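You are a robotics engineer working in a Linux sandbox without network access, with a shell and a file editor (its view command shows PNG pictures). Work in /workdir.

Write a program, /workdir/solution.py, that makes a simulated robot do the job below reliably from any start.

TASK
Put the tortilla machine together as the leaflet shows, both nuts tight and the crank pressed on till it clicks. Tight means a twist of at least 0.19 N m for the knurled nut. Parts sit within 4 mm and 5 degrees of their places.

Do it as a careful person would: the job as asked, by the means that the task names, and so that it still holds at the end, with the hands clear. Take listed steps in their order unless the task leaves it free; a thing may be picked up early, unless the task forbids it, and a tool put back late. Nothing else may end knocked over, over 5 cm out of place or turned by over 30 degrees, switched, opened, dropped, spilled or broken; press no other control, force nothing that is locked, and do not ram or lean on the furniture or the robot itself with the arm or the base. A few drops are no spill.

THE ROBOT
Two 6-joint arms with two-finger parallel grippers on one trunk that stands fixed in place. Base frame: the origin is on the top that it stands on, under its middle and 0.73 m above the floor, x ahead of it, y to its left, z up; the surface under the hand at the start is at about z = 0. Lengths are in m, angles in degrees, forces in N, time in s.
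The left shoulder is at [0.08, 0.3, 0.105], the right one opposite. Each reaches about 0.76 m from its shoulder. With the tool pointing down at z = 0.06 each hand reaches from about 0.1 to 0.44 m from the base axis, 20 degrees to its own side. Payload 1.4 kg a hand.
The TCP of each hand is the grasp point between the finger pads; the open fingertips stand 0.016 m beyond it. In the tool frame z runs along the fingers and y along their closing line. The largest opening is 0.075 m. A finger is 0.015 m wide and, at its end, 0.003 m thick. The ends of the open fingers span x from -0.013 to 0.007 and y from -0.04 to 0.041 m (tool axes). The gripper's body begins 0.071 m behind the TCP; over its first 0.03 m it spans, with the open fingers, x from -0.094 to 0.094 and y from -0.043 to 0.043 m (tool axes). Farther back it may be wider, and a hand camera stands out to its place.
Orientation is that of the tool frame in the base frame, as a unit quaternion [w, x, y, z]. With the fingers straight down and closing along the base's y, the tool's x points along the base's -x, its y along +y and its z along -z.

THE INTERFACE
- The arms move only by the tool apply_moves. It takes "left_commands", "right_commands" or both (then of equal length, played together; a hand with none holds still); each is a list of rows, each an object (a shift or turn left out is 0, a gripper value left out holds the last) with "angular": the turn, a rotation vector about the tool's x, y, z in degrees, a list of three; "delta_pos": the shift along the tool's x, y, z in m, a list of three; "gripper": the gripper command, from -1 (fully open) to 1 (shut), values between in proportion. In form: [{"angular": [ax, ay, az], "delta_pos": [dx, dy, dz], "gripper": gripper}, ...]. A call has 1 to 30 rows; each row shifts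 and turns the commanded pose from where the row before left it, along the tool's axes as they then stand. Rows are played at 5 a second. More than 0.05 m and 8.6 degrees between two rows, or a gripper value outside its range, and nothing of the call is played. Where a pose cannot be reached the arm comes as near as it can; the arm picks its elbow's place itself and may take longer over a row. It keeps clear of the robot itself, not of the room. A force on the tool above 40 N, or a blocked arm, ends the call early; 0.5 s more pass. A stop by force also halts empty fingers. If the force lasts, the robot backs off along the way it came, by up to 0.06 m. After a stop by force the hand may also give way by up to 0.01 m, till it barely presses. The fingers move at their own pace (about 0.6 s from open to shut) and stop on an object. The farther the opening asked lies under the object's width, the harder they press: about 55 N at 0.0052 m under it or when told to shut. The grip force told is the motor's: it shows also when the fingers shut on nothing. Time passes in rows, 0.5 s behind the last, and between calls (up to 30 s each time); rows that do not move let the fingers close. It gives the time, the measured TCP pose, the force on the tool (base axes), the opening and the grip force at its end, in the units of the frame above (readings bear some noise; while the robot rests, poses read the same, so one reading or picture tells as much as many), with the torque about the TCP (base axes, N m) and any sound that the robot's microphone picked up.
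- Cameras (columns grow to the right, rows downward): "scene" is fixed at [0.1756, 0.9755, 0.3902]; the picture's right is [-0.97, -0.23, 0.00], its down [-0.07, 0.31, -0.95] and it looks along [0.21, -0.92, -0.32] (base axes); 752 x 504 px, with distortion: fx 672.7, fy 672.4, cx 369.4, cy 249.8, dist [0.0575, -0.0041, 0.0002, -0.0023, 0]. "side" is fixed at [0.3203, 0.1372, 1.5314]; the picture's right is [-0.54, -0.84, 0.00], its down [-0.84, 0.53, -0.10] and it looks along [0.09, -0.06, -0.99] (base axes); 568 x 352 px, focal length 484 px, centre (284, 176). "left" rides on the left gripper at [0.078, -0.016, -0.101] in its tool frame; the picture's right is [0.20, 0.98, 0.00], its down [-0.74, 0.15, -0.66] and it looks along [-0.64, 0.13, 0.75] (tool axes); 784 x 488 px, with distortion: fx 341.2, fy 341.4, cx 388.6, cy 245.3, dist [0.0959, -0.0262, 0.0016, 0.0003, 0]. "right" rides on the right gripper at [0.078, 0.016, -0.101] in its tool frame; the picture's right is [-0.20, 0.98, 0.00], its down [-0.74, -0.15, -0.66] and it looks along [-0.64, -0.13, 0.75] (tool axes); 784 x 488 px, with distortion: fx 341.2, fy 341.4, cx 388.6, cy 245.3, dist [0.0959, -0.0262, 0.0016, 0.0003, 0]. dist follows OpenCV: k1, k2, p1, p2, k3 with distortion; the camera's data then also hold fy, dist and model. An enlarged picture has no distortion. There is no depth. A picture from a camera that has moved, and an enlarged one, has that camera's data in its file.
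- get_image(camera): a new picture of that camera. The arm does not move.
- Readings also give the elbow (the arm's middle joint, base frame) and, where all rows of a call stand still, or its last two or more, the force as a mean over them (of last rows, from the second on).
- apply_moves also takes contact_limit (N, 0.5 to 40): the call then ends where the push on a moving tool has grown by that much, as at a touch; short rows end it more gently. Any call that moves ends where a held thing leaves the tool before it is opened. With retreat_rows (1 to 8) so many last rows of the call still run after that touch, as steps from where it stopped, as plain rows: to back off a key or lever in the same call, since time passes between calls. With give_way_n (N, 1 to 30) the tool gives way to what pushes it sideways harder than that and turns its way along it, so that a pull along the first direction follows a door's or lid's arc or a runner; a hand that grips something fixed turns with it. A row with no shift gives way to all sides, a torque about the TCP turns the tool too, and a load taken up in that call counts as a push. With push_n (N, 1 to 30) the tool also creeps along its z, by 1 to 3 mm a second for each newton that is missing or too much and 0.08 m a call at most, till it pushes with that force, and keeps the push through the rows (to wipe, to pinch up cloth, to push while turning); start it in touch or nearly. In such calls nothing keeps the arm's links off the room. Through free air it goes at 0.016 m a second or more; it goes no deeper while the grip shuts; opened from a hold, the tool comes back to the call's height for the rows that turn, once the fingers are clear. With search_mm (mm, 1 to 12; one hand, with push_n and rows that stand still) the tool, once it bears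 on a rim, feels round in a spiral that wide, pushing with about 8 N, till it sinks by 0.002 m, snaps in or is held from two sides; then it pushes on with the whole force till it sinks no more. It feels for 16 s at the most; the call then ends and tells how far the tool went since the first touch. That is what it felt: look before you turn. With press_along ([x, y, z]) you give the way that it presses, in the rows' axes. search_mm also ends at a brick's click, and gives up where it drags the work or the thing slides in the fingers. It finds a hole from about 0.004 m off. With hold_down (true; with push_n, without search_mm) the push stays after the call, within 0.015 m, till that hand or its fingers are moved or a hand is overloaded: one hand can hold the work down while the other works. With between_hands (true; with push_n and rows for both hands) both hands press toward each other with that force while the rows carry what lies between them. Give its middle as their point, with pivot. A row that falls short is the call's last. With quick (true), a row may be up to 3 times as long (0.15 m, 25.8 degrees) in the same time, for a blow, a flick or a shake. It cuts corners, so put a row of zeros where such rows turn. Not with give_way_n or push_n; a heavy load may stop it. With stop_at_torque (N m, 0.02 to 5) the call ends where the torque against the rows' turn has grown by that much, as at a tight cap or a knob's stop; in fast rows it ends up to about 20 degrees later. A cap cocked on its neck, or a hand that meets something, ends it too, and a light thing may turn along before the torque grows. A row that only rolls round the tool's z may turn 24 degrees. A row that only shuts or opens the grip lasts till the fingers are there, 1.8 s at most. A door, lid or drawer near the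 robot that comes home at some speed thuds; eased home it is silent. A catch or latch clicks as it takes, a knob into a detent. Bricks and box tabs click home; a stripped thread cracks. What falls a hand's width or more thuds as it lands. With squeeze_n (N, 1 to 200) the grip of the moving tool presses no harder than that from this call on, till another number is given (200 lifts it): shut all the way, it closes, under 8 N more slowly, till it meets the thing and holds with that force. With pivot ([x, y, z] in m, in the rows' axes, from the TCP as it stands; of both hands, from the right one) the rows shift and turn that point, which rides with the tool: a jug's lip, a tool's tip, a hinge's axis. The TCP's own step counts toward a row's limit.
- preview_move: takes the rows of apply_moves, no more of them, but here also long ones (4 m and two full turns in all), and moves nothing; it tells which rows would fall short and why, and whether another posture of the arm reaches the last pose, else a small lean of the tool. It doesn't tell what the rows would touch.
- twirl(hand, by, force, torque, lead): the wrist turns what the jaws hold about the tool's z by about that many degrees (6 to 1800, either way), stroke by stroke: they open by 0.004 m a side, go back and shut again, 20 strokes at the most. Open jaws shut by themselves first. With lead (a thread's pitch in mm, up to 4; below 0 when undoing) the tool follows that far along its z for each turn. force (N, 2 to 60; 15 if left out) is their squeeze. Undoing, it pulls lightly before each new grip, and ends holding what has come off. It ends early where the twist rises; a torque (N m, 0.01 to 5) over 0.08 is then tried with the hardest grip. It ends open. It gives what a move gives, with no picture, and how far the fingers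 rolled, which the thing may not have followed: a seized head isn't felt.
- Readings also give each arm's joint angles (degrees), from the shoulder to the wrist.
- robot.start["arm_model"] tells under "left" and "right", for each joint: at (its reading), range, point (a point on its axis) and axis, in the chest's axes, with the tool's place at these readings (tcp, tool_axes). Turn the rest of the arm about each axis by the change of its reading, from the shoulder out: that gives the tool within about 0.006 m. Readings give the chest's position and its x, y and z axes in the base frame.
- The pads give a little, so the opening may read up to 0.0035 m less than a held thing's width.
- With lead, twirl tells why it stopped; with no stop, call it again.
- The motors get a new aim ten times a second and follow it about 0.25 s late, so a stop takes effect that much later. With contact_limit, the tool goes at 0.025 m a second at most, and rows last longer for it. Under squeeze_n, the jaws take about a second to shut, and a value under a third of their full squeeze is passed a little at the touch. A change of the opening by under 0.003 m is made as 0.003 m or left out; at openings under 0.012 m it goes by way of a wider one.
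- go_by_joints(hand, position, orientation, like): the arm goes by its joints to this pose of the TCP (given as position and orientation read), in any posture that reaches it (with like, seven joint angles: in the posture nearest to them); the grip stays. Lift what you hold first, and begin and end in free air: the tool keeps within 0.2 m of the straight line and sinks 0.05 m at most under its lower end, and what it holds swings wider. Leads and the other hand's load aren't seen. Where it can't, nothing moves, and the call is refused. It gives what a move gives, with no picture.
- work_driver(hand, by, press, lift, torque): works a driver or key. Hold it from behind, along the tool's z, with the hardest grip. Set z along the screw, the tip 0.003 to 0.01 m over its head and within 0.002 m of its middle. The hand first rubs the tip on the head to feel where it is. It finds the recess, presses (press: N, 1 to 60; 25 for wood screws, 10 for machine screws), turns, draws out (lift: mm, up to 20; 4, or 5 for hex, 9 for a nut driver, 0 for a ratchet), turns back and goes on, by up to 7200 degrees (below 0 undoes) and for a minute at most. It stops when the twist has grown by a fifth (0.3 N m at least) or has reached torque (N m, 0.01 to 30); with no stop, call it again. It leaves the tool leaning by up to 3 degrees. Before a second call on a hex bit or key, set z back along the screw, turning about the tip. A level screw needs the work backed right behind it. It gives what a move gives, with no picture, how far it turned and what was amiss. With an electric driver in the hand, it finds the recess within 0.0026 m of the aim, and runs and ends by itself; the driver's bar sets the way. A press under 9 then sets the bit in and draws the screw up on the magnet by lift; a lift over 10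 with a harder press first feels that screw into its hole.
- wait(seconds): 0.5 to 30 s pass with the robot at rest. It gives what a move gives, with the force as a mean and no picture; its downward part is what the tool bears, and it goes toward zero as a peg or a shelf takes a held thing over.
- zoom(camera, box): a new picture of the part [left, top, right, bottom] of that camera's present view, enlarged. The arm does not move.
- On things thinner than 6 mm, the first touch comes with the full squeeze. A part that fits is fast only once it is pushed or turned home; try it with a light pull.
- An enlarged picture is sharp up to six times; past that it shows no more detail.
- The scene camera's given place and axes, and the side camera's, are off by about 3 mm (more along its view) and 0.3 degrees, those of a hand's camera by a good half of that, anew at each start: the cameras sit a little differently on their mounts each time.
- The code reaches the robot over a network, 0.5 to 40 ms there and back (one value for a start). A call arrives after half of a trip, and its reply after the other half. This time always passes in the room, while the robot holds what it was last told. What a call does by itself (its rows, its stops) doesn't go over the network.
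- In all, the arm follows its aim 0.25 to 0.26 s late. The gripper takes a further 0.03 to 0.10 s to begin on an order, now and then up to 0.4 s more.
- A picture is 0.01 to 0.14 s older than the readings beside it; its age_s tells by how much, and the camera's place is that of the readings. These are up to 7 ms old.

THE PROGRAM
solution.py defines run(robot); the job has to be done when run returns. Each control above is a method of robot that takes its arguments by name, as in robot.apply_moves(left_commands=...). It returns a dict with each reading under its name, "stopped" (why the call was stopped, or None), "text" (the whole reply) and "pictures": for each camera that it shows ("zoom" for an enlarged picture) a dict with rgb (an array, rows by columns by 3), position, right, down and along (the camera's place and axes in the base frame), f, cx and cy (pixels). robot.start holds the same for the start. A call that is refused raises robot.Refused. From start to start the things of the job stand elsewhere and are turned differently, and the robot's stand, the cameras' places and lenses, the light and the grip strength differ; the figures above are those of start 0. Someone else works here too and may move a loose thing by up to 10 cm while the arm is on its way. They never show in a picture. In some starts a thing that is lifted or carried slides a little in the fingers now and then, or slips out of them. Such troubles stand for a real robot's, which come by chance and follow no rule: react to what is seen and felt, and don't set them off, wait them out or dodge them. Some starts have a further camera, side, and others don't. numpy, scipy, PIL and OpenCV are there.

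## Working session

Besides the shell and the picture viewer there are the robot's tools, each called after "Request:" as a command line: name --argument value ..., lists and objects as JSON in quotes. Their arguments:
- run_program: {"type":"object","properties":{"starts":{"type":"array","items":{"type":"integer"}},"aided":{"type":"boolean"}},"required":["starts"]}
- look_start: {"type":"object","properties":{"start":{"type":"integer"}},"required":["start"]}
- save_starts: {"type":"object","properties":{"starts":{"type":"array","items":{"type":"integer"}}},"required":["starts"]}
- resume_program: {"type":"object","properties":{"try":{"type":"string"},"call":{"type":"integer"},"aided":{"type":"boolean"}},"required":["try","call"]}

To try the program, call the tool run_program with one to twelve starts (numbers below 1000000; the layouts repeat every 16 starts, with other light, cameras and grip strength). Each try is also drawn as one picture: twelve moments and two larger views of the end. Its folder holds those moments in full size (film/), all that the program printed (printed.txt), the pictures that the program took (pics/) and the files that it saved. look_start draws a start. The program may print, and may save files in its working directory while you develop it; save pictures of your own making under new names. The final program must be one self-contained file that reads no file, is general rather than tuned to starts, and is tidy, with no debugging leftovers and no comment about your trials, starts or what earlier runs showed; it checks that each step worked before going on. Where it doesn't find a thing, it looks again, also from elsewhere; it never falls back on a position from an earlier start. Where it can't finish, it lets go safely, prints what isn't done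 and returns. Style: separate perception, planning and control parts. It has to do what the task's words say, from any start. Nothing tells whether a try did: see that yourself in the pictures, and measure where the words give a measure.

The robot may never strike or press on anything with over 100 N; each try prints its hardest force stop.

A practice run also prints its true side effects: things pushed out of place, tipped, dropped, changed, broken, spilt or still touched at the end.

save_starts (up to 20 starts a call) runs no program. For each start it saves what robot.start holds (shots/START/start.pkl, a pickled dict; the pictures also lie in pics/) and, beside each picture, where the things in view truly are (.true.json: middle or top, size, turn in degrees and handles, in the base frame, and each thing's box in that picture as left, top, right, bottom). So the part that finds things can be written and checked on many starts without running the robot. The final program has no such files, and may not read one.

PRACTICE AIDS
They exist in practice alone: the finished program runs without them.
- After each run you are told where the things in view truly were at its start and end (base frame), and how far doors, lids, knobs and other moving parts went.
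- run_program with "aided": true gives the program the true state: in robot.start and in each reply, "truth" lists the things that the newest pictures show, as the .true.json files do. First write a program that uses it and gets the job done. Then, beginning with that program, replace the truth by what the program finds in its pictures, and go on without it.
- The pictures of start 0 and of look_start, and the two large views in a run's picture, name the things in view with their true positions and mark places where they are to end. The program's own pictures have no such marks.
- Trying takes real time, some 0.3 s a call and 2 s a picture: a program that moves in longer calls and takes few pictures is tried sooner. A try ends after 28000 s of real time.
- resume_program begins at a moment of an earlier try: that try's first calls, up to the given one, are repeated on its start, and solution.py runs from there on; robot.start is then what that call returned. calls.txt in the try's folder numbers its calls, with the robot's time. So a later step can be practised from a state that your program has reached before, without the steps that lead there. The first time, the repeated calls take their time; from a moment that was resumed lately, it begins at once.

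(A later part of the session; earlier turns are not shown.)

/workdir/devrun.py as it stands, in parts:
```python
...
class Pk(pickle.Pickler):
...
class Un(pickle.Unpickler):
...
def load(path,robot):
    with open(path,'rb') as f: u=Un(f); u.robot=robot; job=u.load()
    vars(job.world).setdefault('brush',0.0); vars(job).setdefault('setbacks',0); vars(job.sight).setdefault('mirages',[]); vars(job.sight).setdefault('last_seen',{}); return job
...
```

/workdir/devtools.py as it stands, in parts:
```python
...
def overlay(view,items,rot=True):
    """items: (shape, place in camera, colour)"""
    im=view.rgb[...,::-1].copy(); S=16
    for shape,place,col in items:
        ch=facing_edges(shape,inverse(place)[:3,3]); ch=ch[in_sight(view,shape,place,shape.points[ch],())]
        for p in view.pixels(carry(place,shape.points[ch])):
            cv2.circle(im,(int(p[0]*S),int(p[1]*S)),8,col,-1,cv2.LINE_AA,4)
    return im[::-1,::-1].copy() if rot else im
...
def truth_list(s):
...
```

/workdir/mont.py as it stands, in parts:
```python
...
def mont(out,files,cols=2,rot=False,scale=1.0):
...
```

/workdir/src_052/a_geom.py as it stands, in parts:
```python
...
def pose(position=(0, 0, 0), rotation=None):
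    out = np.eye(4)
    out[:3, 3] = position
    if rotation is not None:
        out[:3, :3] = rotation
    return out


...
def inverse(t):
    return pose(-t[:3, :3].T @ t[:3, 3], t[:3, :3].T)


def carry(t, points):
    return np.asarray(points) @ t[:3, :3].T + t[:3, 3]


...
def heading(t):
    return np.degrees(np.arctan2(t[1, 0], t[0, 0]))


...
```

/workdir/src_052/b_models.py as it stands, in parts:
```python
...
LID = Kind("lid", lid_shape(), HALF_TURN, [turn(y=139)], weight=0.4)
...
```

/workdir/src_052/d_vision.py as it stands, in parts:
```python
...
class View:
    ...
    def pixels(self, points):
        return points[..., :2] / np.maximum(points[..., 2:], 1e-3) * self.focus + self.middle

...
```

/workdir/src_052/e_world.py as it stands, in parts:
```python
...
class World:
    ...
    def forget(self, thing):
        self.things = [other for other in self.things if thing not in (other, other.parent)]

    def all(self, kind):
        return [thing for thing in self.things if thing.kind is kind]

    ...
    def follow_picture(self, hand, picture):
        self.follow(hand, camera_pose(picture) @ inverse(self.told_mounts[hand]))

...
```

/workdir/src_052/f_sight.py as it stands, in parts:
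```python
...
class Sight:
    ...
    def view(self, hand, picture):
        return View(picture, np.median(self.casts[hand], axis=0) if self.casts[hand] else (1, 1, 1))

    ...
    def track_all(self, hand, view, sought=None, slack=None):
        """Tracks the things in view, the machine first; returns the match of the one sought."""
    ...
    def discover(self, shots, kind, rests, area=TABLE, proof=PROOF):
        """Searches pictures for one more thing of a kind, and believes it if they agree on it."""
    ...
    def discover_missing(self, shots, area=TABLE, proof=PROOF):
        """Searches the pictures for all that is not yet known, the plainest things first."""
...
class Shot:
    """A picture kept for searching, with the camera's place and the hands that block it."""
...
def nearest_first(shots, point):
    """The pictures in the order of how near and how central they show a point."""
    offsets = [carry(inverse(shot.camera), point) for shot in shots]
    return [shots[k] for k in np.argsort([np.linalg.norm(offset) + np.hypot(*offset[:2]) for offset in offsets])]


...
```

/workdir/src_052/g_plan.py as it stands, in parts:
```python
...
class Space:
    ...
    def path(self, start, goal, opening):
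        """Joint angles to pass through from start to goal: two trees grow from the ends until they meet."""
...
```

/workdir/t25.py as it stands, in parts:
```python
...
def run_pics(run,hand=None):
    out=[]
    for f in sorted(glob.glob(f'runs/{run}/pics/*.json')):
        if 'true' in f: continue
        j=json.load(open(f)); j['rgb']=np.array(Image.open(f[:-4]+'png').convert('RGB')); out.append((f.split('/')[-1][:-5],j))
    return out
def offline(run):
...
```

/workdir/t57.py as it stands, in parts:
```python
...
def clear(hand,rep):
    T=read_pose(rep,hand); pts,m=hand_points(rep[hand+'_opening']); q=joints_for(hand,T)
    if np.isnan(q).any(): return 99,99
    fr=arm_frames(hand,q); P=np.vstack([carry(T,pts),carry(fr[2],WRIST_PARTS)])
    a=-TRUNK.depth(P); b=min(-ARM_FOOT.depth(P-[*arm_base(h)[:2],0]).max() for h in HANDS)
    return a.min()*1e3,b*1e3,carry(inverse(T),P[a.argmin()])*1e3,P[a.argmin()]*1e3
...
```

```bash
cd /workdir && nproc && cat > t92.py <<'EOF'
"""offline: lid at survey and in later searches"""
from t25 import *
import devrun,dl
from multiprocessing import Pool
def tilt(T): return np.degrees(np.arccos(T[2,2]))
def desc(T): return 'mid %s yaw %.0f tilt %.1f'%((carry(T,LID.shape.centre)*1e3).round(),heading(T),tilt(T))
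OUT=[]
_v=dl.verify
def v2(shots,kind,place,t):
    out=_v(shots,kind,place,t)
    if kind is LID: OUT.append('   v %s t%.1f -> %.2f %s'%(desc(place),t,out[0],desc(out[1])))
    return out
dl.verify=v2
_m=dl.match
def m2(view,shape,*a,**k):
    f=_m(view,shape,*a,**k)
    if shape is LID.shape and VERB: OUT.append('       m merit %.2f sup %.2f tint %.2f clut %.2f len %.0f'%(f.merit,f.support,f.tint,f.clutter,f.length))
    return f
dl.match=m2; VERB=[]
def surveyed(run):
    f='v/%s.pkl'%run
    if os.path.exists(f): return devrun.Un(open(f,'rb')).load()
    s,w,si,shots=offline(run); S=shots[1:9]+shots[10:]; si.discover_missing(S)
    devrun.Pk(open(f,'wb')).dump((s,w,si,S)); return s,w,si,S
def one(a):
    run,groups=a; OUT.clear()
    s,w,si,S=surveyed(run); OUT.append('%s truth %s'%(run,[(t['centre'],t.get('yaw'),t.get('tilt')) for t in truth_list(s%16) if 'lid' in t['name']]))
    for lid in w.all(LID): OUT.append('survey %s doubtful %s'%(desc(lid.pose),lid.doubtful)); w.forget(lid)
    ims=[]; P=dict(run_pics(run)); shots=[]
    for g in groups:
        for n in g:
            p=P['%d_right'%n]; w.follow_picture('right',p); view=si.view('right',p); si.track_all('right',view); shots.append(Shot(si,'right',view))
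        t=si.discover(shots,LID,LID.rests,proof=-9); OUT.append(' search %s: %s'%(g,t and desc(t.pose)))
        if t:
            VERB.append(1); v2(shots,LID,t.pose,5); VERB.clear()
            for sh in nearest_first(shots,t.pose[:3,3])[:3]:
                im=overlay(sh.view,[(LID.shape,inverse(sh.camera)@t.pose,(0,255,0))]); c=sh.view.pixels(carry(inverse(sh.camera),t.pose[:3,3][None]))[0]
                x,y=784-int(c[0]),488-int(c[1]); im=np.pad(im,((100,100),(100,100),(0,0)))[y:y+200,x:x+200]; ims.append(cv2.resize(im,None,fx=2.5,fy=2.5,interpolation=cv2.INTER_CUBIC))
            w.forget(t)
    mont('v/%s.jpg'%run[-3:],ims,3,scale=1)
    return '\n'.join(OUT)
if __name__=='__main__':
    with Pool(2) as p:
        for l in p.imap(one,[('053_start162',[(422,424,426),(428,432,434,436)]),('052_start146',[(418,420,422)])]): print(l,flush=True)
EOF
time python t92.py; grep -n "class Match" -A45 src/d_vision.py; grep -n "^TONES" -B2 -A22 src/d_vision.py; grep -n "def tones" -A25 src/d_vision.py
```

```text
2
   v mid [ 515. -280.   21.] yaw 68 tilt 0.0 t5.0 -> 0.05 mid [ 513. -278.   23.] yaw 69 tilt 3.8
   v mid [ 515. -280.   21.] yaw 45 tilt 0.0 t5.0 -> -0.52 mid [ 526. -284.   13.] yaw 67 tilt 10.2
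   v mid [595. 276.  21.] yaw 90 tilt 0.0 t5.0 -> -1.31 mid [583. 284.  16.] yaw 88 tilt 10.2
   v mid [575. 276.  21.] yaw 90 tilt 0.0 t5.0 -> -1.31 mid [577. 284.  19.] yaw 88 tilt 10.8
   v mid [583. 284.  16.] yaw 88 tilt 10.2 t5.0 -> -1.17 mid [583. 284.  16.] yaw 88 tilt 10.2
   v mid [ 526. -284.   13.] yaw 67 tilt 10.2 t5.0 -> -0.44 mid [ 534. -279.    6.] yaw 63 tilt 3.8
   v mid [ 513. -278.   23.] yaw 69 tilt 3.8 t5.0 -> 0.06 mid [ 512. -277.   23.] yaw 70 tilt 3.7
   v mid [ 512. -277.   17.] yaw 70 tilt 0.0 t0.7 -> -0.15 mid [ 517. -278.   18.] yaw 69 tilt 1.6
   v mid [ 512. -277.   25.] yaw 70 tilt 0.0 t0.7 -> -0.02 mid [ 513. -278.   24.] yaw 70 tilt 2.4
   v mid [580. 266.  25.] yaw -7 tilt 139.0 t5.0 -> -1.14 mid [585. 260.  27.] yaw -18 tilt 143.4
   v mid [ 500. -275.   25.] yaw 158 tilt 139.0 t5.0 -> -1.01 mid [ 504. -268.   16.] yaw 165 tilt 159.0
   v mid [555. 266.  25.] yaw 52 tilt 139.0 t5.0 -> -1.62 mid [555. 266.  25.] yaw 52 tilt 139.0
   v mid [ 490. -235.   25.] yaw 15 tilt 139.0 t5.0 -> -2.36 mid [ 490. -235.   25.] yaw 15 tilt 139.0
   v mid [555. 266.  25.] yaw 52 tilt 139.0 t5.0 -> -1.72 mid [555. 266.  25.] yaw 52 tilt 139.0
   v mid [585. 260.  27.] yaw -18 tilt 143.4 t5.0 -> -1.13 mid [587. 259.  26.] yaw -19 tilt 143.4
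   v mid [ 504. -268.   16.] yaw 165 tilt 159.0 t5.0 -> -0.91 mid [ 504. -269.   17.] yaw 160 tilt 159.9
   v mid [ 504. -269.   17.] yaw 160 tilt 0.0 t0.7 -> -1.18 mid [ 504. -269.   17.] yaw 160 tilt 0.0
   v mid [ 504. -269.   25.] yaw 160 tilt 0.0 t0.7 -> -1.15 mid [ 505. -278.   25.] yaw 167 tilt 1.3
053_start162 truth [([0.515, -0.275, 0.024], -19.0, 8), ([0.312, -0.092, 0.023], -85.0, 0)]
   v mid [ 515. -280.   21.] yaw 68 tilt 0.0 t5.0 -> 0.49 mid [ 515. -280.   24.] yaw 71 tilt 7.5
   v mid [ 515. -275.   21.] yaw 90 tilt 0.0 t5.0 -> 0.52 mid [ 516. -280.   23.] yaw 71 tilt 7.4
   v mid [ 530. -290.   21.] yaw 60 tilt 0.0 t5.0 -> 0.49 mid [ 517. -280.   23.] yaw 71 tilt 7.3
   v mid [ 515. -275.   21.] yaw 158 tilt 0.0 t5.0 -> -0.33 mid [ 515. -275.   21.] yaw 158 tilt 0.0
   v mid [ 505. -260.   21.] yaw 158 tilt 0.0 t5.0 -> -0.44 mid [ 505. -260.   21.] yaw 158 tilt 0.0
   v mid [ 515. -280.   25.] yaw 68 tilt 0.0 t0.7 -> -0.14 mid [ 509. -278.   24.] yaw 67 tilt 1.7
   v mid [ 515. -275.   25.] yaw 90 tilt 0.0 t0.7 -> -0.07 mid [ 510. -278.   24.] yaw 69 tilt 2.0
   v mid [ 530. -290.   25.] yaw 60 tilt 0.0 t0.7 -> 0.09 mid [ 518. -282.   24.] yaw 69 tilt 2.5
   v mid [ 515. -275.   25.] yaw 158 tilt 0.0 t0.7 -> -0.41 mid [ 515. -275.   25.] yaw 158 tilt 0.0
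   v mid [ 505. -260.   25.] yaw 158 tilt 0.0 t0.7 -> -0.50 mid [ 505. -260.   25.] yaw 158 tilt 0.0
   v mid [ 515. -280.   24.] yaw 71 tilt 7.5 t5.0 -> 0.49 mid [ 515. -280.   24.] yaw 71 tilt 7.6
   v mid [ 517. -280.   23.] yaw 71 tilt 7.3 t5.0 -> 0.51 mid [ 515. -280.   23.] yaw 71 tilt 7.5
   v mid [ 516. -280.   23.] yaw 71 tilt 7.4 t5.0 -> 0.50 mid [ 515. -280.   24.] yaw 71 tilt 7.6
   v mid [ 516. -280.   17.] yaw 71 tilt 0.0 t0.7 -> 0.23 mid [ 522. -281.   18.] yaw 69 tilt 3.1
   v mid [ 516. -280.   25.] yaw 71 tilt 0.0 t0.7 -> 0.10 mid [ 517. -281.   25.] yaw 69 tilt 2.3
 search (422, 424, 426): mid [ 516. -280.   23.] yaw 71 tilt 7.4
       m merit 0.56 sup 0.56 tint 0.96 clut 0.01 len 612
       m merit 0.64 sup 0.64 tint 0.90 clut 0.01 len 729
       m merit 0.63 sup 0.63 tint 0.88 clut 0.02 len 633
   v mid [ 516. -280.   23.] yaw 71 tilt 7.4 t5.0 -> 0.49 mid [ 515. -280.   24.] yaw 71 tilt 7.6
   v mid [ 515. -280.   21.] yaw 68 tilt 0.0 t5.0 -> 1.31 mid [ 515. -280.   23.] yaw 71 tilt 7.6
   v mid [ 515. -275.   21.] yaw 90 tilt 0.0 t5.0 -> 1.31 mid [ 516. -280.   23.] yaw 71 tilt 7.8
   v mid [ 535. -275.   21.] yaw 75 tilt 0.0 t5.0 -> 1.32 mid [ 517. -280.   23.] yaw 71 tilt 7.7
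   v mid [ 515. -280.   21.] yaw 45 tilt 0.0 t5.0 -> 1.28 mid [ 516. -281.   23.] yaw 71 tilt 8.0
   v mid [ 495. -280.   21.] yaw 82 tilt 0.0 t5.0 -> 1.35 mid [ 514. -280.   24.] yaw 71 tilt 7.8
   v mid [ 515. -280.   25.] yaw 68 tilt 0.0 t0.7 -> 0.10 mid [ 509. -278.   24.] yaw 69 tilt 2.8
   v mid [ 515. -275.   25.] yaw 90 tilt 0.0 t0.7 -> 0.66 mid [ 515. -280.   24.] yaw 70 tilt 4.6
   v mid [ 535. -275.   25.] yaw 75 tilt 0.0 t0.7 -> 0.57 mid [ 517. -280.   24.] yaw 70 tilt 3.3
   v mid [ 515. -280.   25.] yaw 45 tilt 0.0 t0.7 -> 0.28 mid [ 511. -279.   24.] yaw 69 tilt 2.8
   v mid [ 495. -280.   25.] yaw 82 tilt 0.0 t0.7 -> 0.10 mid [ 508. -279.   25.] yaw 69 tilt 2.6
   v mid [ 514. -280.   17.] yaw 71 tilt 0.0 t0.7 -> 0.62 mid [ 520. -281.   19.] yaw 70 tilt 4.1
   v mid [ 514. -280.   25.] yaw 71 tilt 0.0 t0.7 -> 0.27 mid [ 514. -280.   24.] yaw 69 tilt 2.5
 search (428, 432, 434, 436): mid [ 514. -280.   24.] yaw 71 tilt 7.8
       m merit 0.57 sup 0.57 tint 0.96 clut 0.01 len 606
       m merit 0.64 sup 0.64 tint 0.90 clut 0.01 len 735
       m merit 0.63 sup 0.63 tint 0.87 clut 0.02 len 630
       m merit 0.65 sup 0.65 tint 0.89 clut 0.01 len 444
       m merit 0.68 sup 0.68 tint 0.92 clut 0.03 len 700
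       m merit 0.67 sup 0.67 tint 0.95 clut 0.01 len 777
       m merit 0.63 sup 0.63 tint 0.88 clut 0.00 len 444
   v mid [ 514. -280.   24.] yaw 71 tilt 7.8 t5.0 -> 1.31 mid [ 515. -280.   24.] yaw 71 tilt 7.8
   v mid [ 515. -280.   21.] yaw 68 tilt 0.0 t5.0 -> 0.23 mid [ 516. -277.   24.] yaw 68 tilt 4.1
   v mid [ 515. -280.   21.] yaw 45 tilt 0.0 t5.0 -> 0.20 mid [ 516. -277.   24.] yaw 68 tilt 4.3
   v mid [600. 281.  21.] yaw 90 tilt 0.0 t5.0 -> -1.24 mid [587. 286.  16.] yaw 88 tilt 10.7
   v mid [580. 276.  21.] yaw 90 tilt 0.0 t5.0 -> -1.28 mid [581. 285.  18.] yaw 88 tilt 8.1
   v mid [587. 286.  16.] yaw 88 tilt 10.7 t5.0 -> -1.20 mid [587. 287.  16.] yaw 87 tilt 15.3
   v mid [ 516. -277.   24.] yaw 68 tilt 4.3 t5.0 -> 0.43 mid [ 519. -278.   25.] yaw 70 tilt 5.4
   v mid [ 516. -277.   24.] yaw 68 tilt 4.1 t5.0 -> 0.25 mid [ 517. -277.   24.] yaw 69 tilt 3.8
   v mid [ 519. -278.   17.] yaw 70 tilt 0.0 t0.7 -> 0.08 mid [ 522. -277.   18.] yaw 69 tilt 1.4
   v mid [ 519. -278.   25.] yaw 70 tilt 0.0 t0.7 -> 0.15 mid [ 518. -277.   23.] yaw 69 tilt 2.4
052_start146 truth [([0.515, -0.275, 0.024], -19.0, 8), ([0.312, -0.092, 0.023], -85.0, 0)]
survey mid [ 523. -279.   25.] yaw 70 tilt 5.8 doubtful False
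   v mid [ 530. -280.   21.] yaw 68 tilt 0.0 t5.0 -> 0.62 mid [ 529. -280.   24.] yaw 71 tilt 7.7
   v mid [ 510. -275.   21.] yaw 68 tilt 0.0 t5.0 -> 0.61 mid [ 526. -280.   25.] yaw 71 tilt 7.6
   v mid [ 530. -280.   21.] yaw 172 tilt 0.0 t5.0 -> -0.32 mid [ 526. -290.   21.] yaw 160 tilt 10.9
   v mid [ 520. -275.   21.] yaw 150 tilt 0.0 t5.0 -> -0.26 mid [ 523. -268.   23.] yaw 156 tilt 19.9
   v mid [ 510. -275.   25.] yaw 165 tilt 139.0 t5.0 -> -0.34 mid [ 510. -275.   25.] yaw 165 tilt 139.0
   v mid [ 530. -280.   25.] yaw 68 tilt 0.0 t0.7 -> 0.18 mid [ 528. -280.   24.] yaw 69 tilt 2.6
   v mid [ 510. -275.   25.] yaw 68 tilt 0.0 t0.7 -> 0.13 mid [ 525. -280.   24.] yaw 69 tilt 3.1
   v mid [ 530. -280.   25.] yaw 172 tilt 0.0 t0.7 -> -0.34 mid [ 530. -280.   25.] yaw 172 tilt 0.0
   v mid [ 520. -275.   25.] yaw 150 tilt 0.0 t0.7 -> -0.52 mid [ 520. -275.   25.] yaw 150 tilt 0.0
   v mid [ 510. -275.   29.] yaw 165 tilt 139.0 t0.7 -> -0.66 mid [ 510. -275.   29.] yaw 165 tilt 139.0
   v mid [ 528. -280.   24.] yaw 69 tilt 2.6 t5.0 -> 0.64 mid [ 527. -280.   24.] yaw 71 tilt 7.5
   v mid [ 526. -280.   25.] yaw 71 tilt 7.6 t5.0 -> 0.61 mid [ 527. -280.   25.] yaw 71 tilt 7.5
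   v mid [ 529. -280.   24.] yaw 71 tilt 7.7 t5.0 -> 0.63 mid [ 527. -280.   24.] yaw 71 tilt 7.5
   v mid [ 527. -280.   17.] yaw 71 tilt 0.0 t0.7 -> 0.28 mid [ 536. -281.   17.] yaw 69 tilt 3.0
   v mid [ 527. -280.   25.] yaw 71 tilt 0.0 t0.7 -> 0.13 mid [ 526. -280.   24.] yaw 69 tilt 3.2
 search (418, 420, 422): mid [ 527. -280.   24.] yaw 71 tilt 7.5
       m merit 0.62 sup 0.62 tint 0.89 clut 0.02 len 660
       m merit 0.65 sup 0.65 tint 0.90 clut 0.01 len 597
       m merit 0.71 sup 0.71 tint 0.93 clut 0.02 len 807
   v mid [ 527. -280.   24.] yaw 71 tilt 7.5 t5.0 -> 0.63 mid [ 527. -280.   25.] yaw 71 tilt 7.5
174:class Match:
175-    """A fitted pose before the camera, what the edges tell about it, and how well they fit."""
176-
177-    def __init__(self, place, knowledge=np.zeros((6, 6))):
178-        self.place, self.knowledge, self.pull = place, knowledge, np.zeros(6)
179-        self.support = self.tint = self.clutter = self.length = self.reach = 0.0
180-        self.taken = False
181-
182-    @property
183-    def merit(self):
184-        return self.support * ramp(self.tint, -0.1, 0.75) * ramp(self.clutter, 1.5, 0.1) * ramp(self.length, 10, 50)
185-
186-    @property
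187-    def evidence(self):
188-        """The length of edge (pixels) that fits better than it would by chance."""
189-        return (self.merit - 0.4) * self.length
190-
191-    def credible(self, least):
192-        """The wider the search was, the better a match has to be."""
193-        return self.merit > least + 0.13 * ramp(self.reach, 8, 30)
194-
195-
196-def match(view, shape, guess, cov, covers=(), known=False):
197-    """Fits the shape's edges to the picture, from a guess and its covariance.
198-
199-    A known thing may lie in the dark, or be paled by gloss where its edges leave no doubt.
200-    """
201-    prior, place, reach = np.linalg.inv(cov), guess, None
202-    edges = Edges(view, shape, place, covers, 2)
203-    if len(edges.size) < 8:
204-        return Match(guess)
205-    widest = int(np.clip(2.8 * np.sqrt(np.mean(np.sum(edges.rates @ cov * edges.rates, axis=1))), 6, 56))
206-    for reach in sorted({widest, max(widest // 2, 5), max(widest // 4, 5), 4}, reverse=True) + [4]:
207-        edges = Edges(view, shape, place, covers, reach)
208-        if len(edges.size) < 8:
209-            return Match(guess)
210-        rates, moved, twist = edges.rates, to_twist(inverse(guess) @ place), np.zeros(6)
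211-        if reach > 7:
212-            twist = edges.best_twist(twist, np.linalg.inv(prior + rates.T @ rates / len(rates) / (reach / 3.5) ** 2))
213-        for blur in np.geomspace(max(reach / 7, 1.3), max(reach / 12, 0.8), 5):
214-            offsets, trust = edges.pair(twist, blur)
215-            weights = trust * edges.size / 8 / blur ** 2
216-            knowledge = rates.T @ (rates * weights[:, None])
217-            twist = np.linalg.solve(knowledge + prior, rates.T @ (weights * offsets) - prior @ moved)
218-        place = place @ from_twist(twist)
219-    found = Match(place)
8-
9-# Hue (degrees in Lab), its spread, and the range of saturation of each coloured tone.
10:TONES = {"red": (36, 9, 0.68, 2.0), "brown": (44, 12, 0.3, 0.62), "blue": (279, 18, 0.32, 2.0),
11-         "yellow": (87, 8, 0.6, 2.0), "brass": (78, 16, 0.5, 2.0), "wood": (72, 8, 0.27, 0.48)}
12-
13-
14-def ramp(values, start, end):
15-    return np.clip((values - start) / (end - start), 0, 1)
16-
17-
18-class View:
19-    """A picture without distortion, and what is read from it."""
20-
21-    WAYS = 8
22-
23-    def __init__(self, picture, cast=(1, 1, 1)):
24-        rgb = picture["rgb"]
25-        self.height, self.width = rgb.shape[:2]
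26-        self.focus = np.array([picture["f"], picture.get("fy", picture["f"])])
27-        self.middle = np.array([picture["cx"], picture["cy"]]) - 0.5
28-        self.up = np.array([picture[axis][2] for axis in ("right", "down", "along")])
29-        lens = np.array([[self.focus[0], 0, self.middle[0]], [0, self.focus[1], self.middle[1]], [0, 0, 1]])
30-        us, vs = cv2.initUndistortRectifyMap(lens, np.array(picture.get("dist", np.zeros(5)), float), None, lens,
31-                                             (self.width, self.height), cv2.CV_32FC1)
32-        self.valid = (us > 3) & (us < self.width - 4) & (vs > 3) & (vs < self.height - 4)
47:    def tones(self, names, cells=...):
48-        """How well each pixel, or each of those given, fits each tone, from 0 to 1."""
49-        light, a, b = np.moveaxis(cv2.GaussianBlur(self.lab, (0, 0), 0.8)[cells], -1, 0)
50-        saturation, hue = np.sqrt(a * a + b * b) / (light + 16), np.degrees(np.arctan2(b, a))
51-
52-        def fit(name):
53-            if name in TONES:
54-                middle, width, low, high = TONES[name]
55-                if_lit = saturation / (0.7 + 0.3 * ramp(light, 9, 23))
56-                return (ramp(180 - np.abs(np.abs(hue - middle) - 180), 2 * width, width)
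57-                        * ramp(if_lit, low - 0.1, low) * ramp(if_lit, high + 0.1, high))
58-            if name == "black":
59-                return ramp(light, 40, 28)
60-            grey = ramp(saturation, 0.33, 0.22) * ramp(-a / (light + 16), 0.1, 0.05)
61-            return grey * ramp(light, *{"white": (20, 34), "steel": (12, 22)}[name])
62-
63-        return np.array([fit(name) for name in names], np.float32).reshape(len(names), *light.shape)
64-
65-    def slope(self, cells):
66-        return np.hypot(*(cv2.Sobel(self.lab[..., 0], cv2.CV_32F, *order, scale=1 / 8)[cells]
67-                          for order in ((1, 0), (0, 1))))
68-
69-    def edge_map(self, reach):
70-        """For each way an edge can run, whether one runs that way within reach pixels."""
71-        dx, dy = (cv2.Sobel(self.lab, cv2.CV_32F, *order, scale=1 / 8) for order in ((1, 0), (0, 1)))
72-        xx, yy, xy = (cv2.GaussianBlur(m @ np.ones(3, np.float32), (0, 0), 1.2) for m in (dx * dx, dy * dy, dx * dy))
real	1m26.800s
user	2m36.677s
sys	0m0.888s
```

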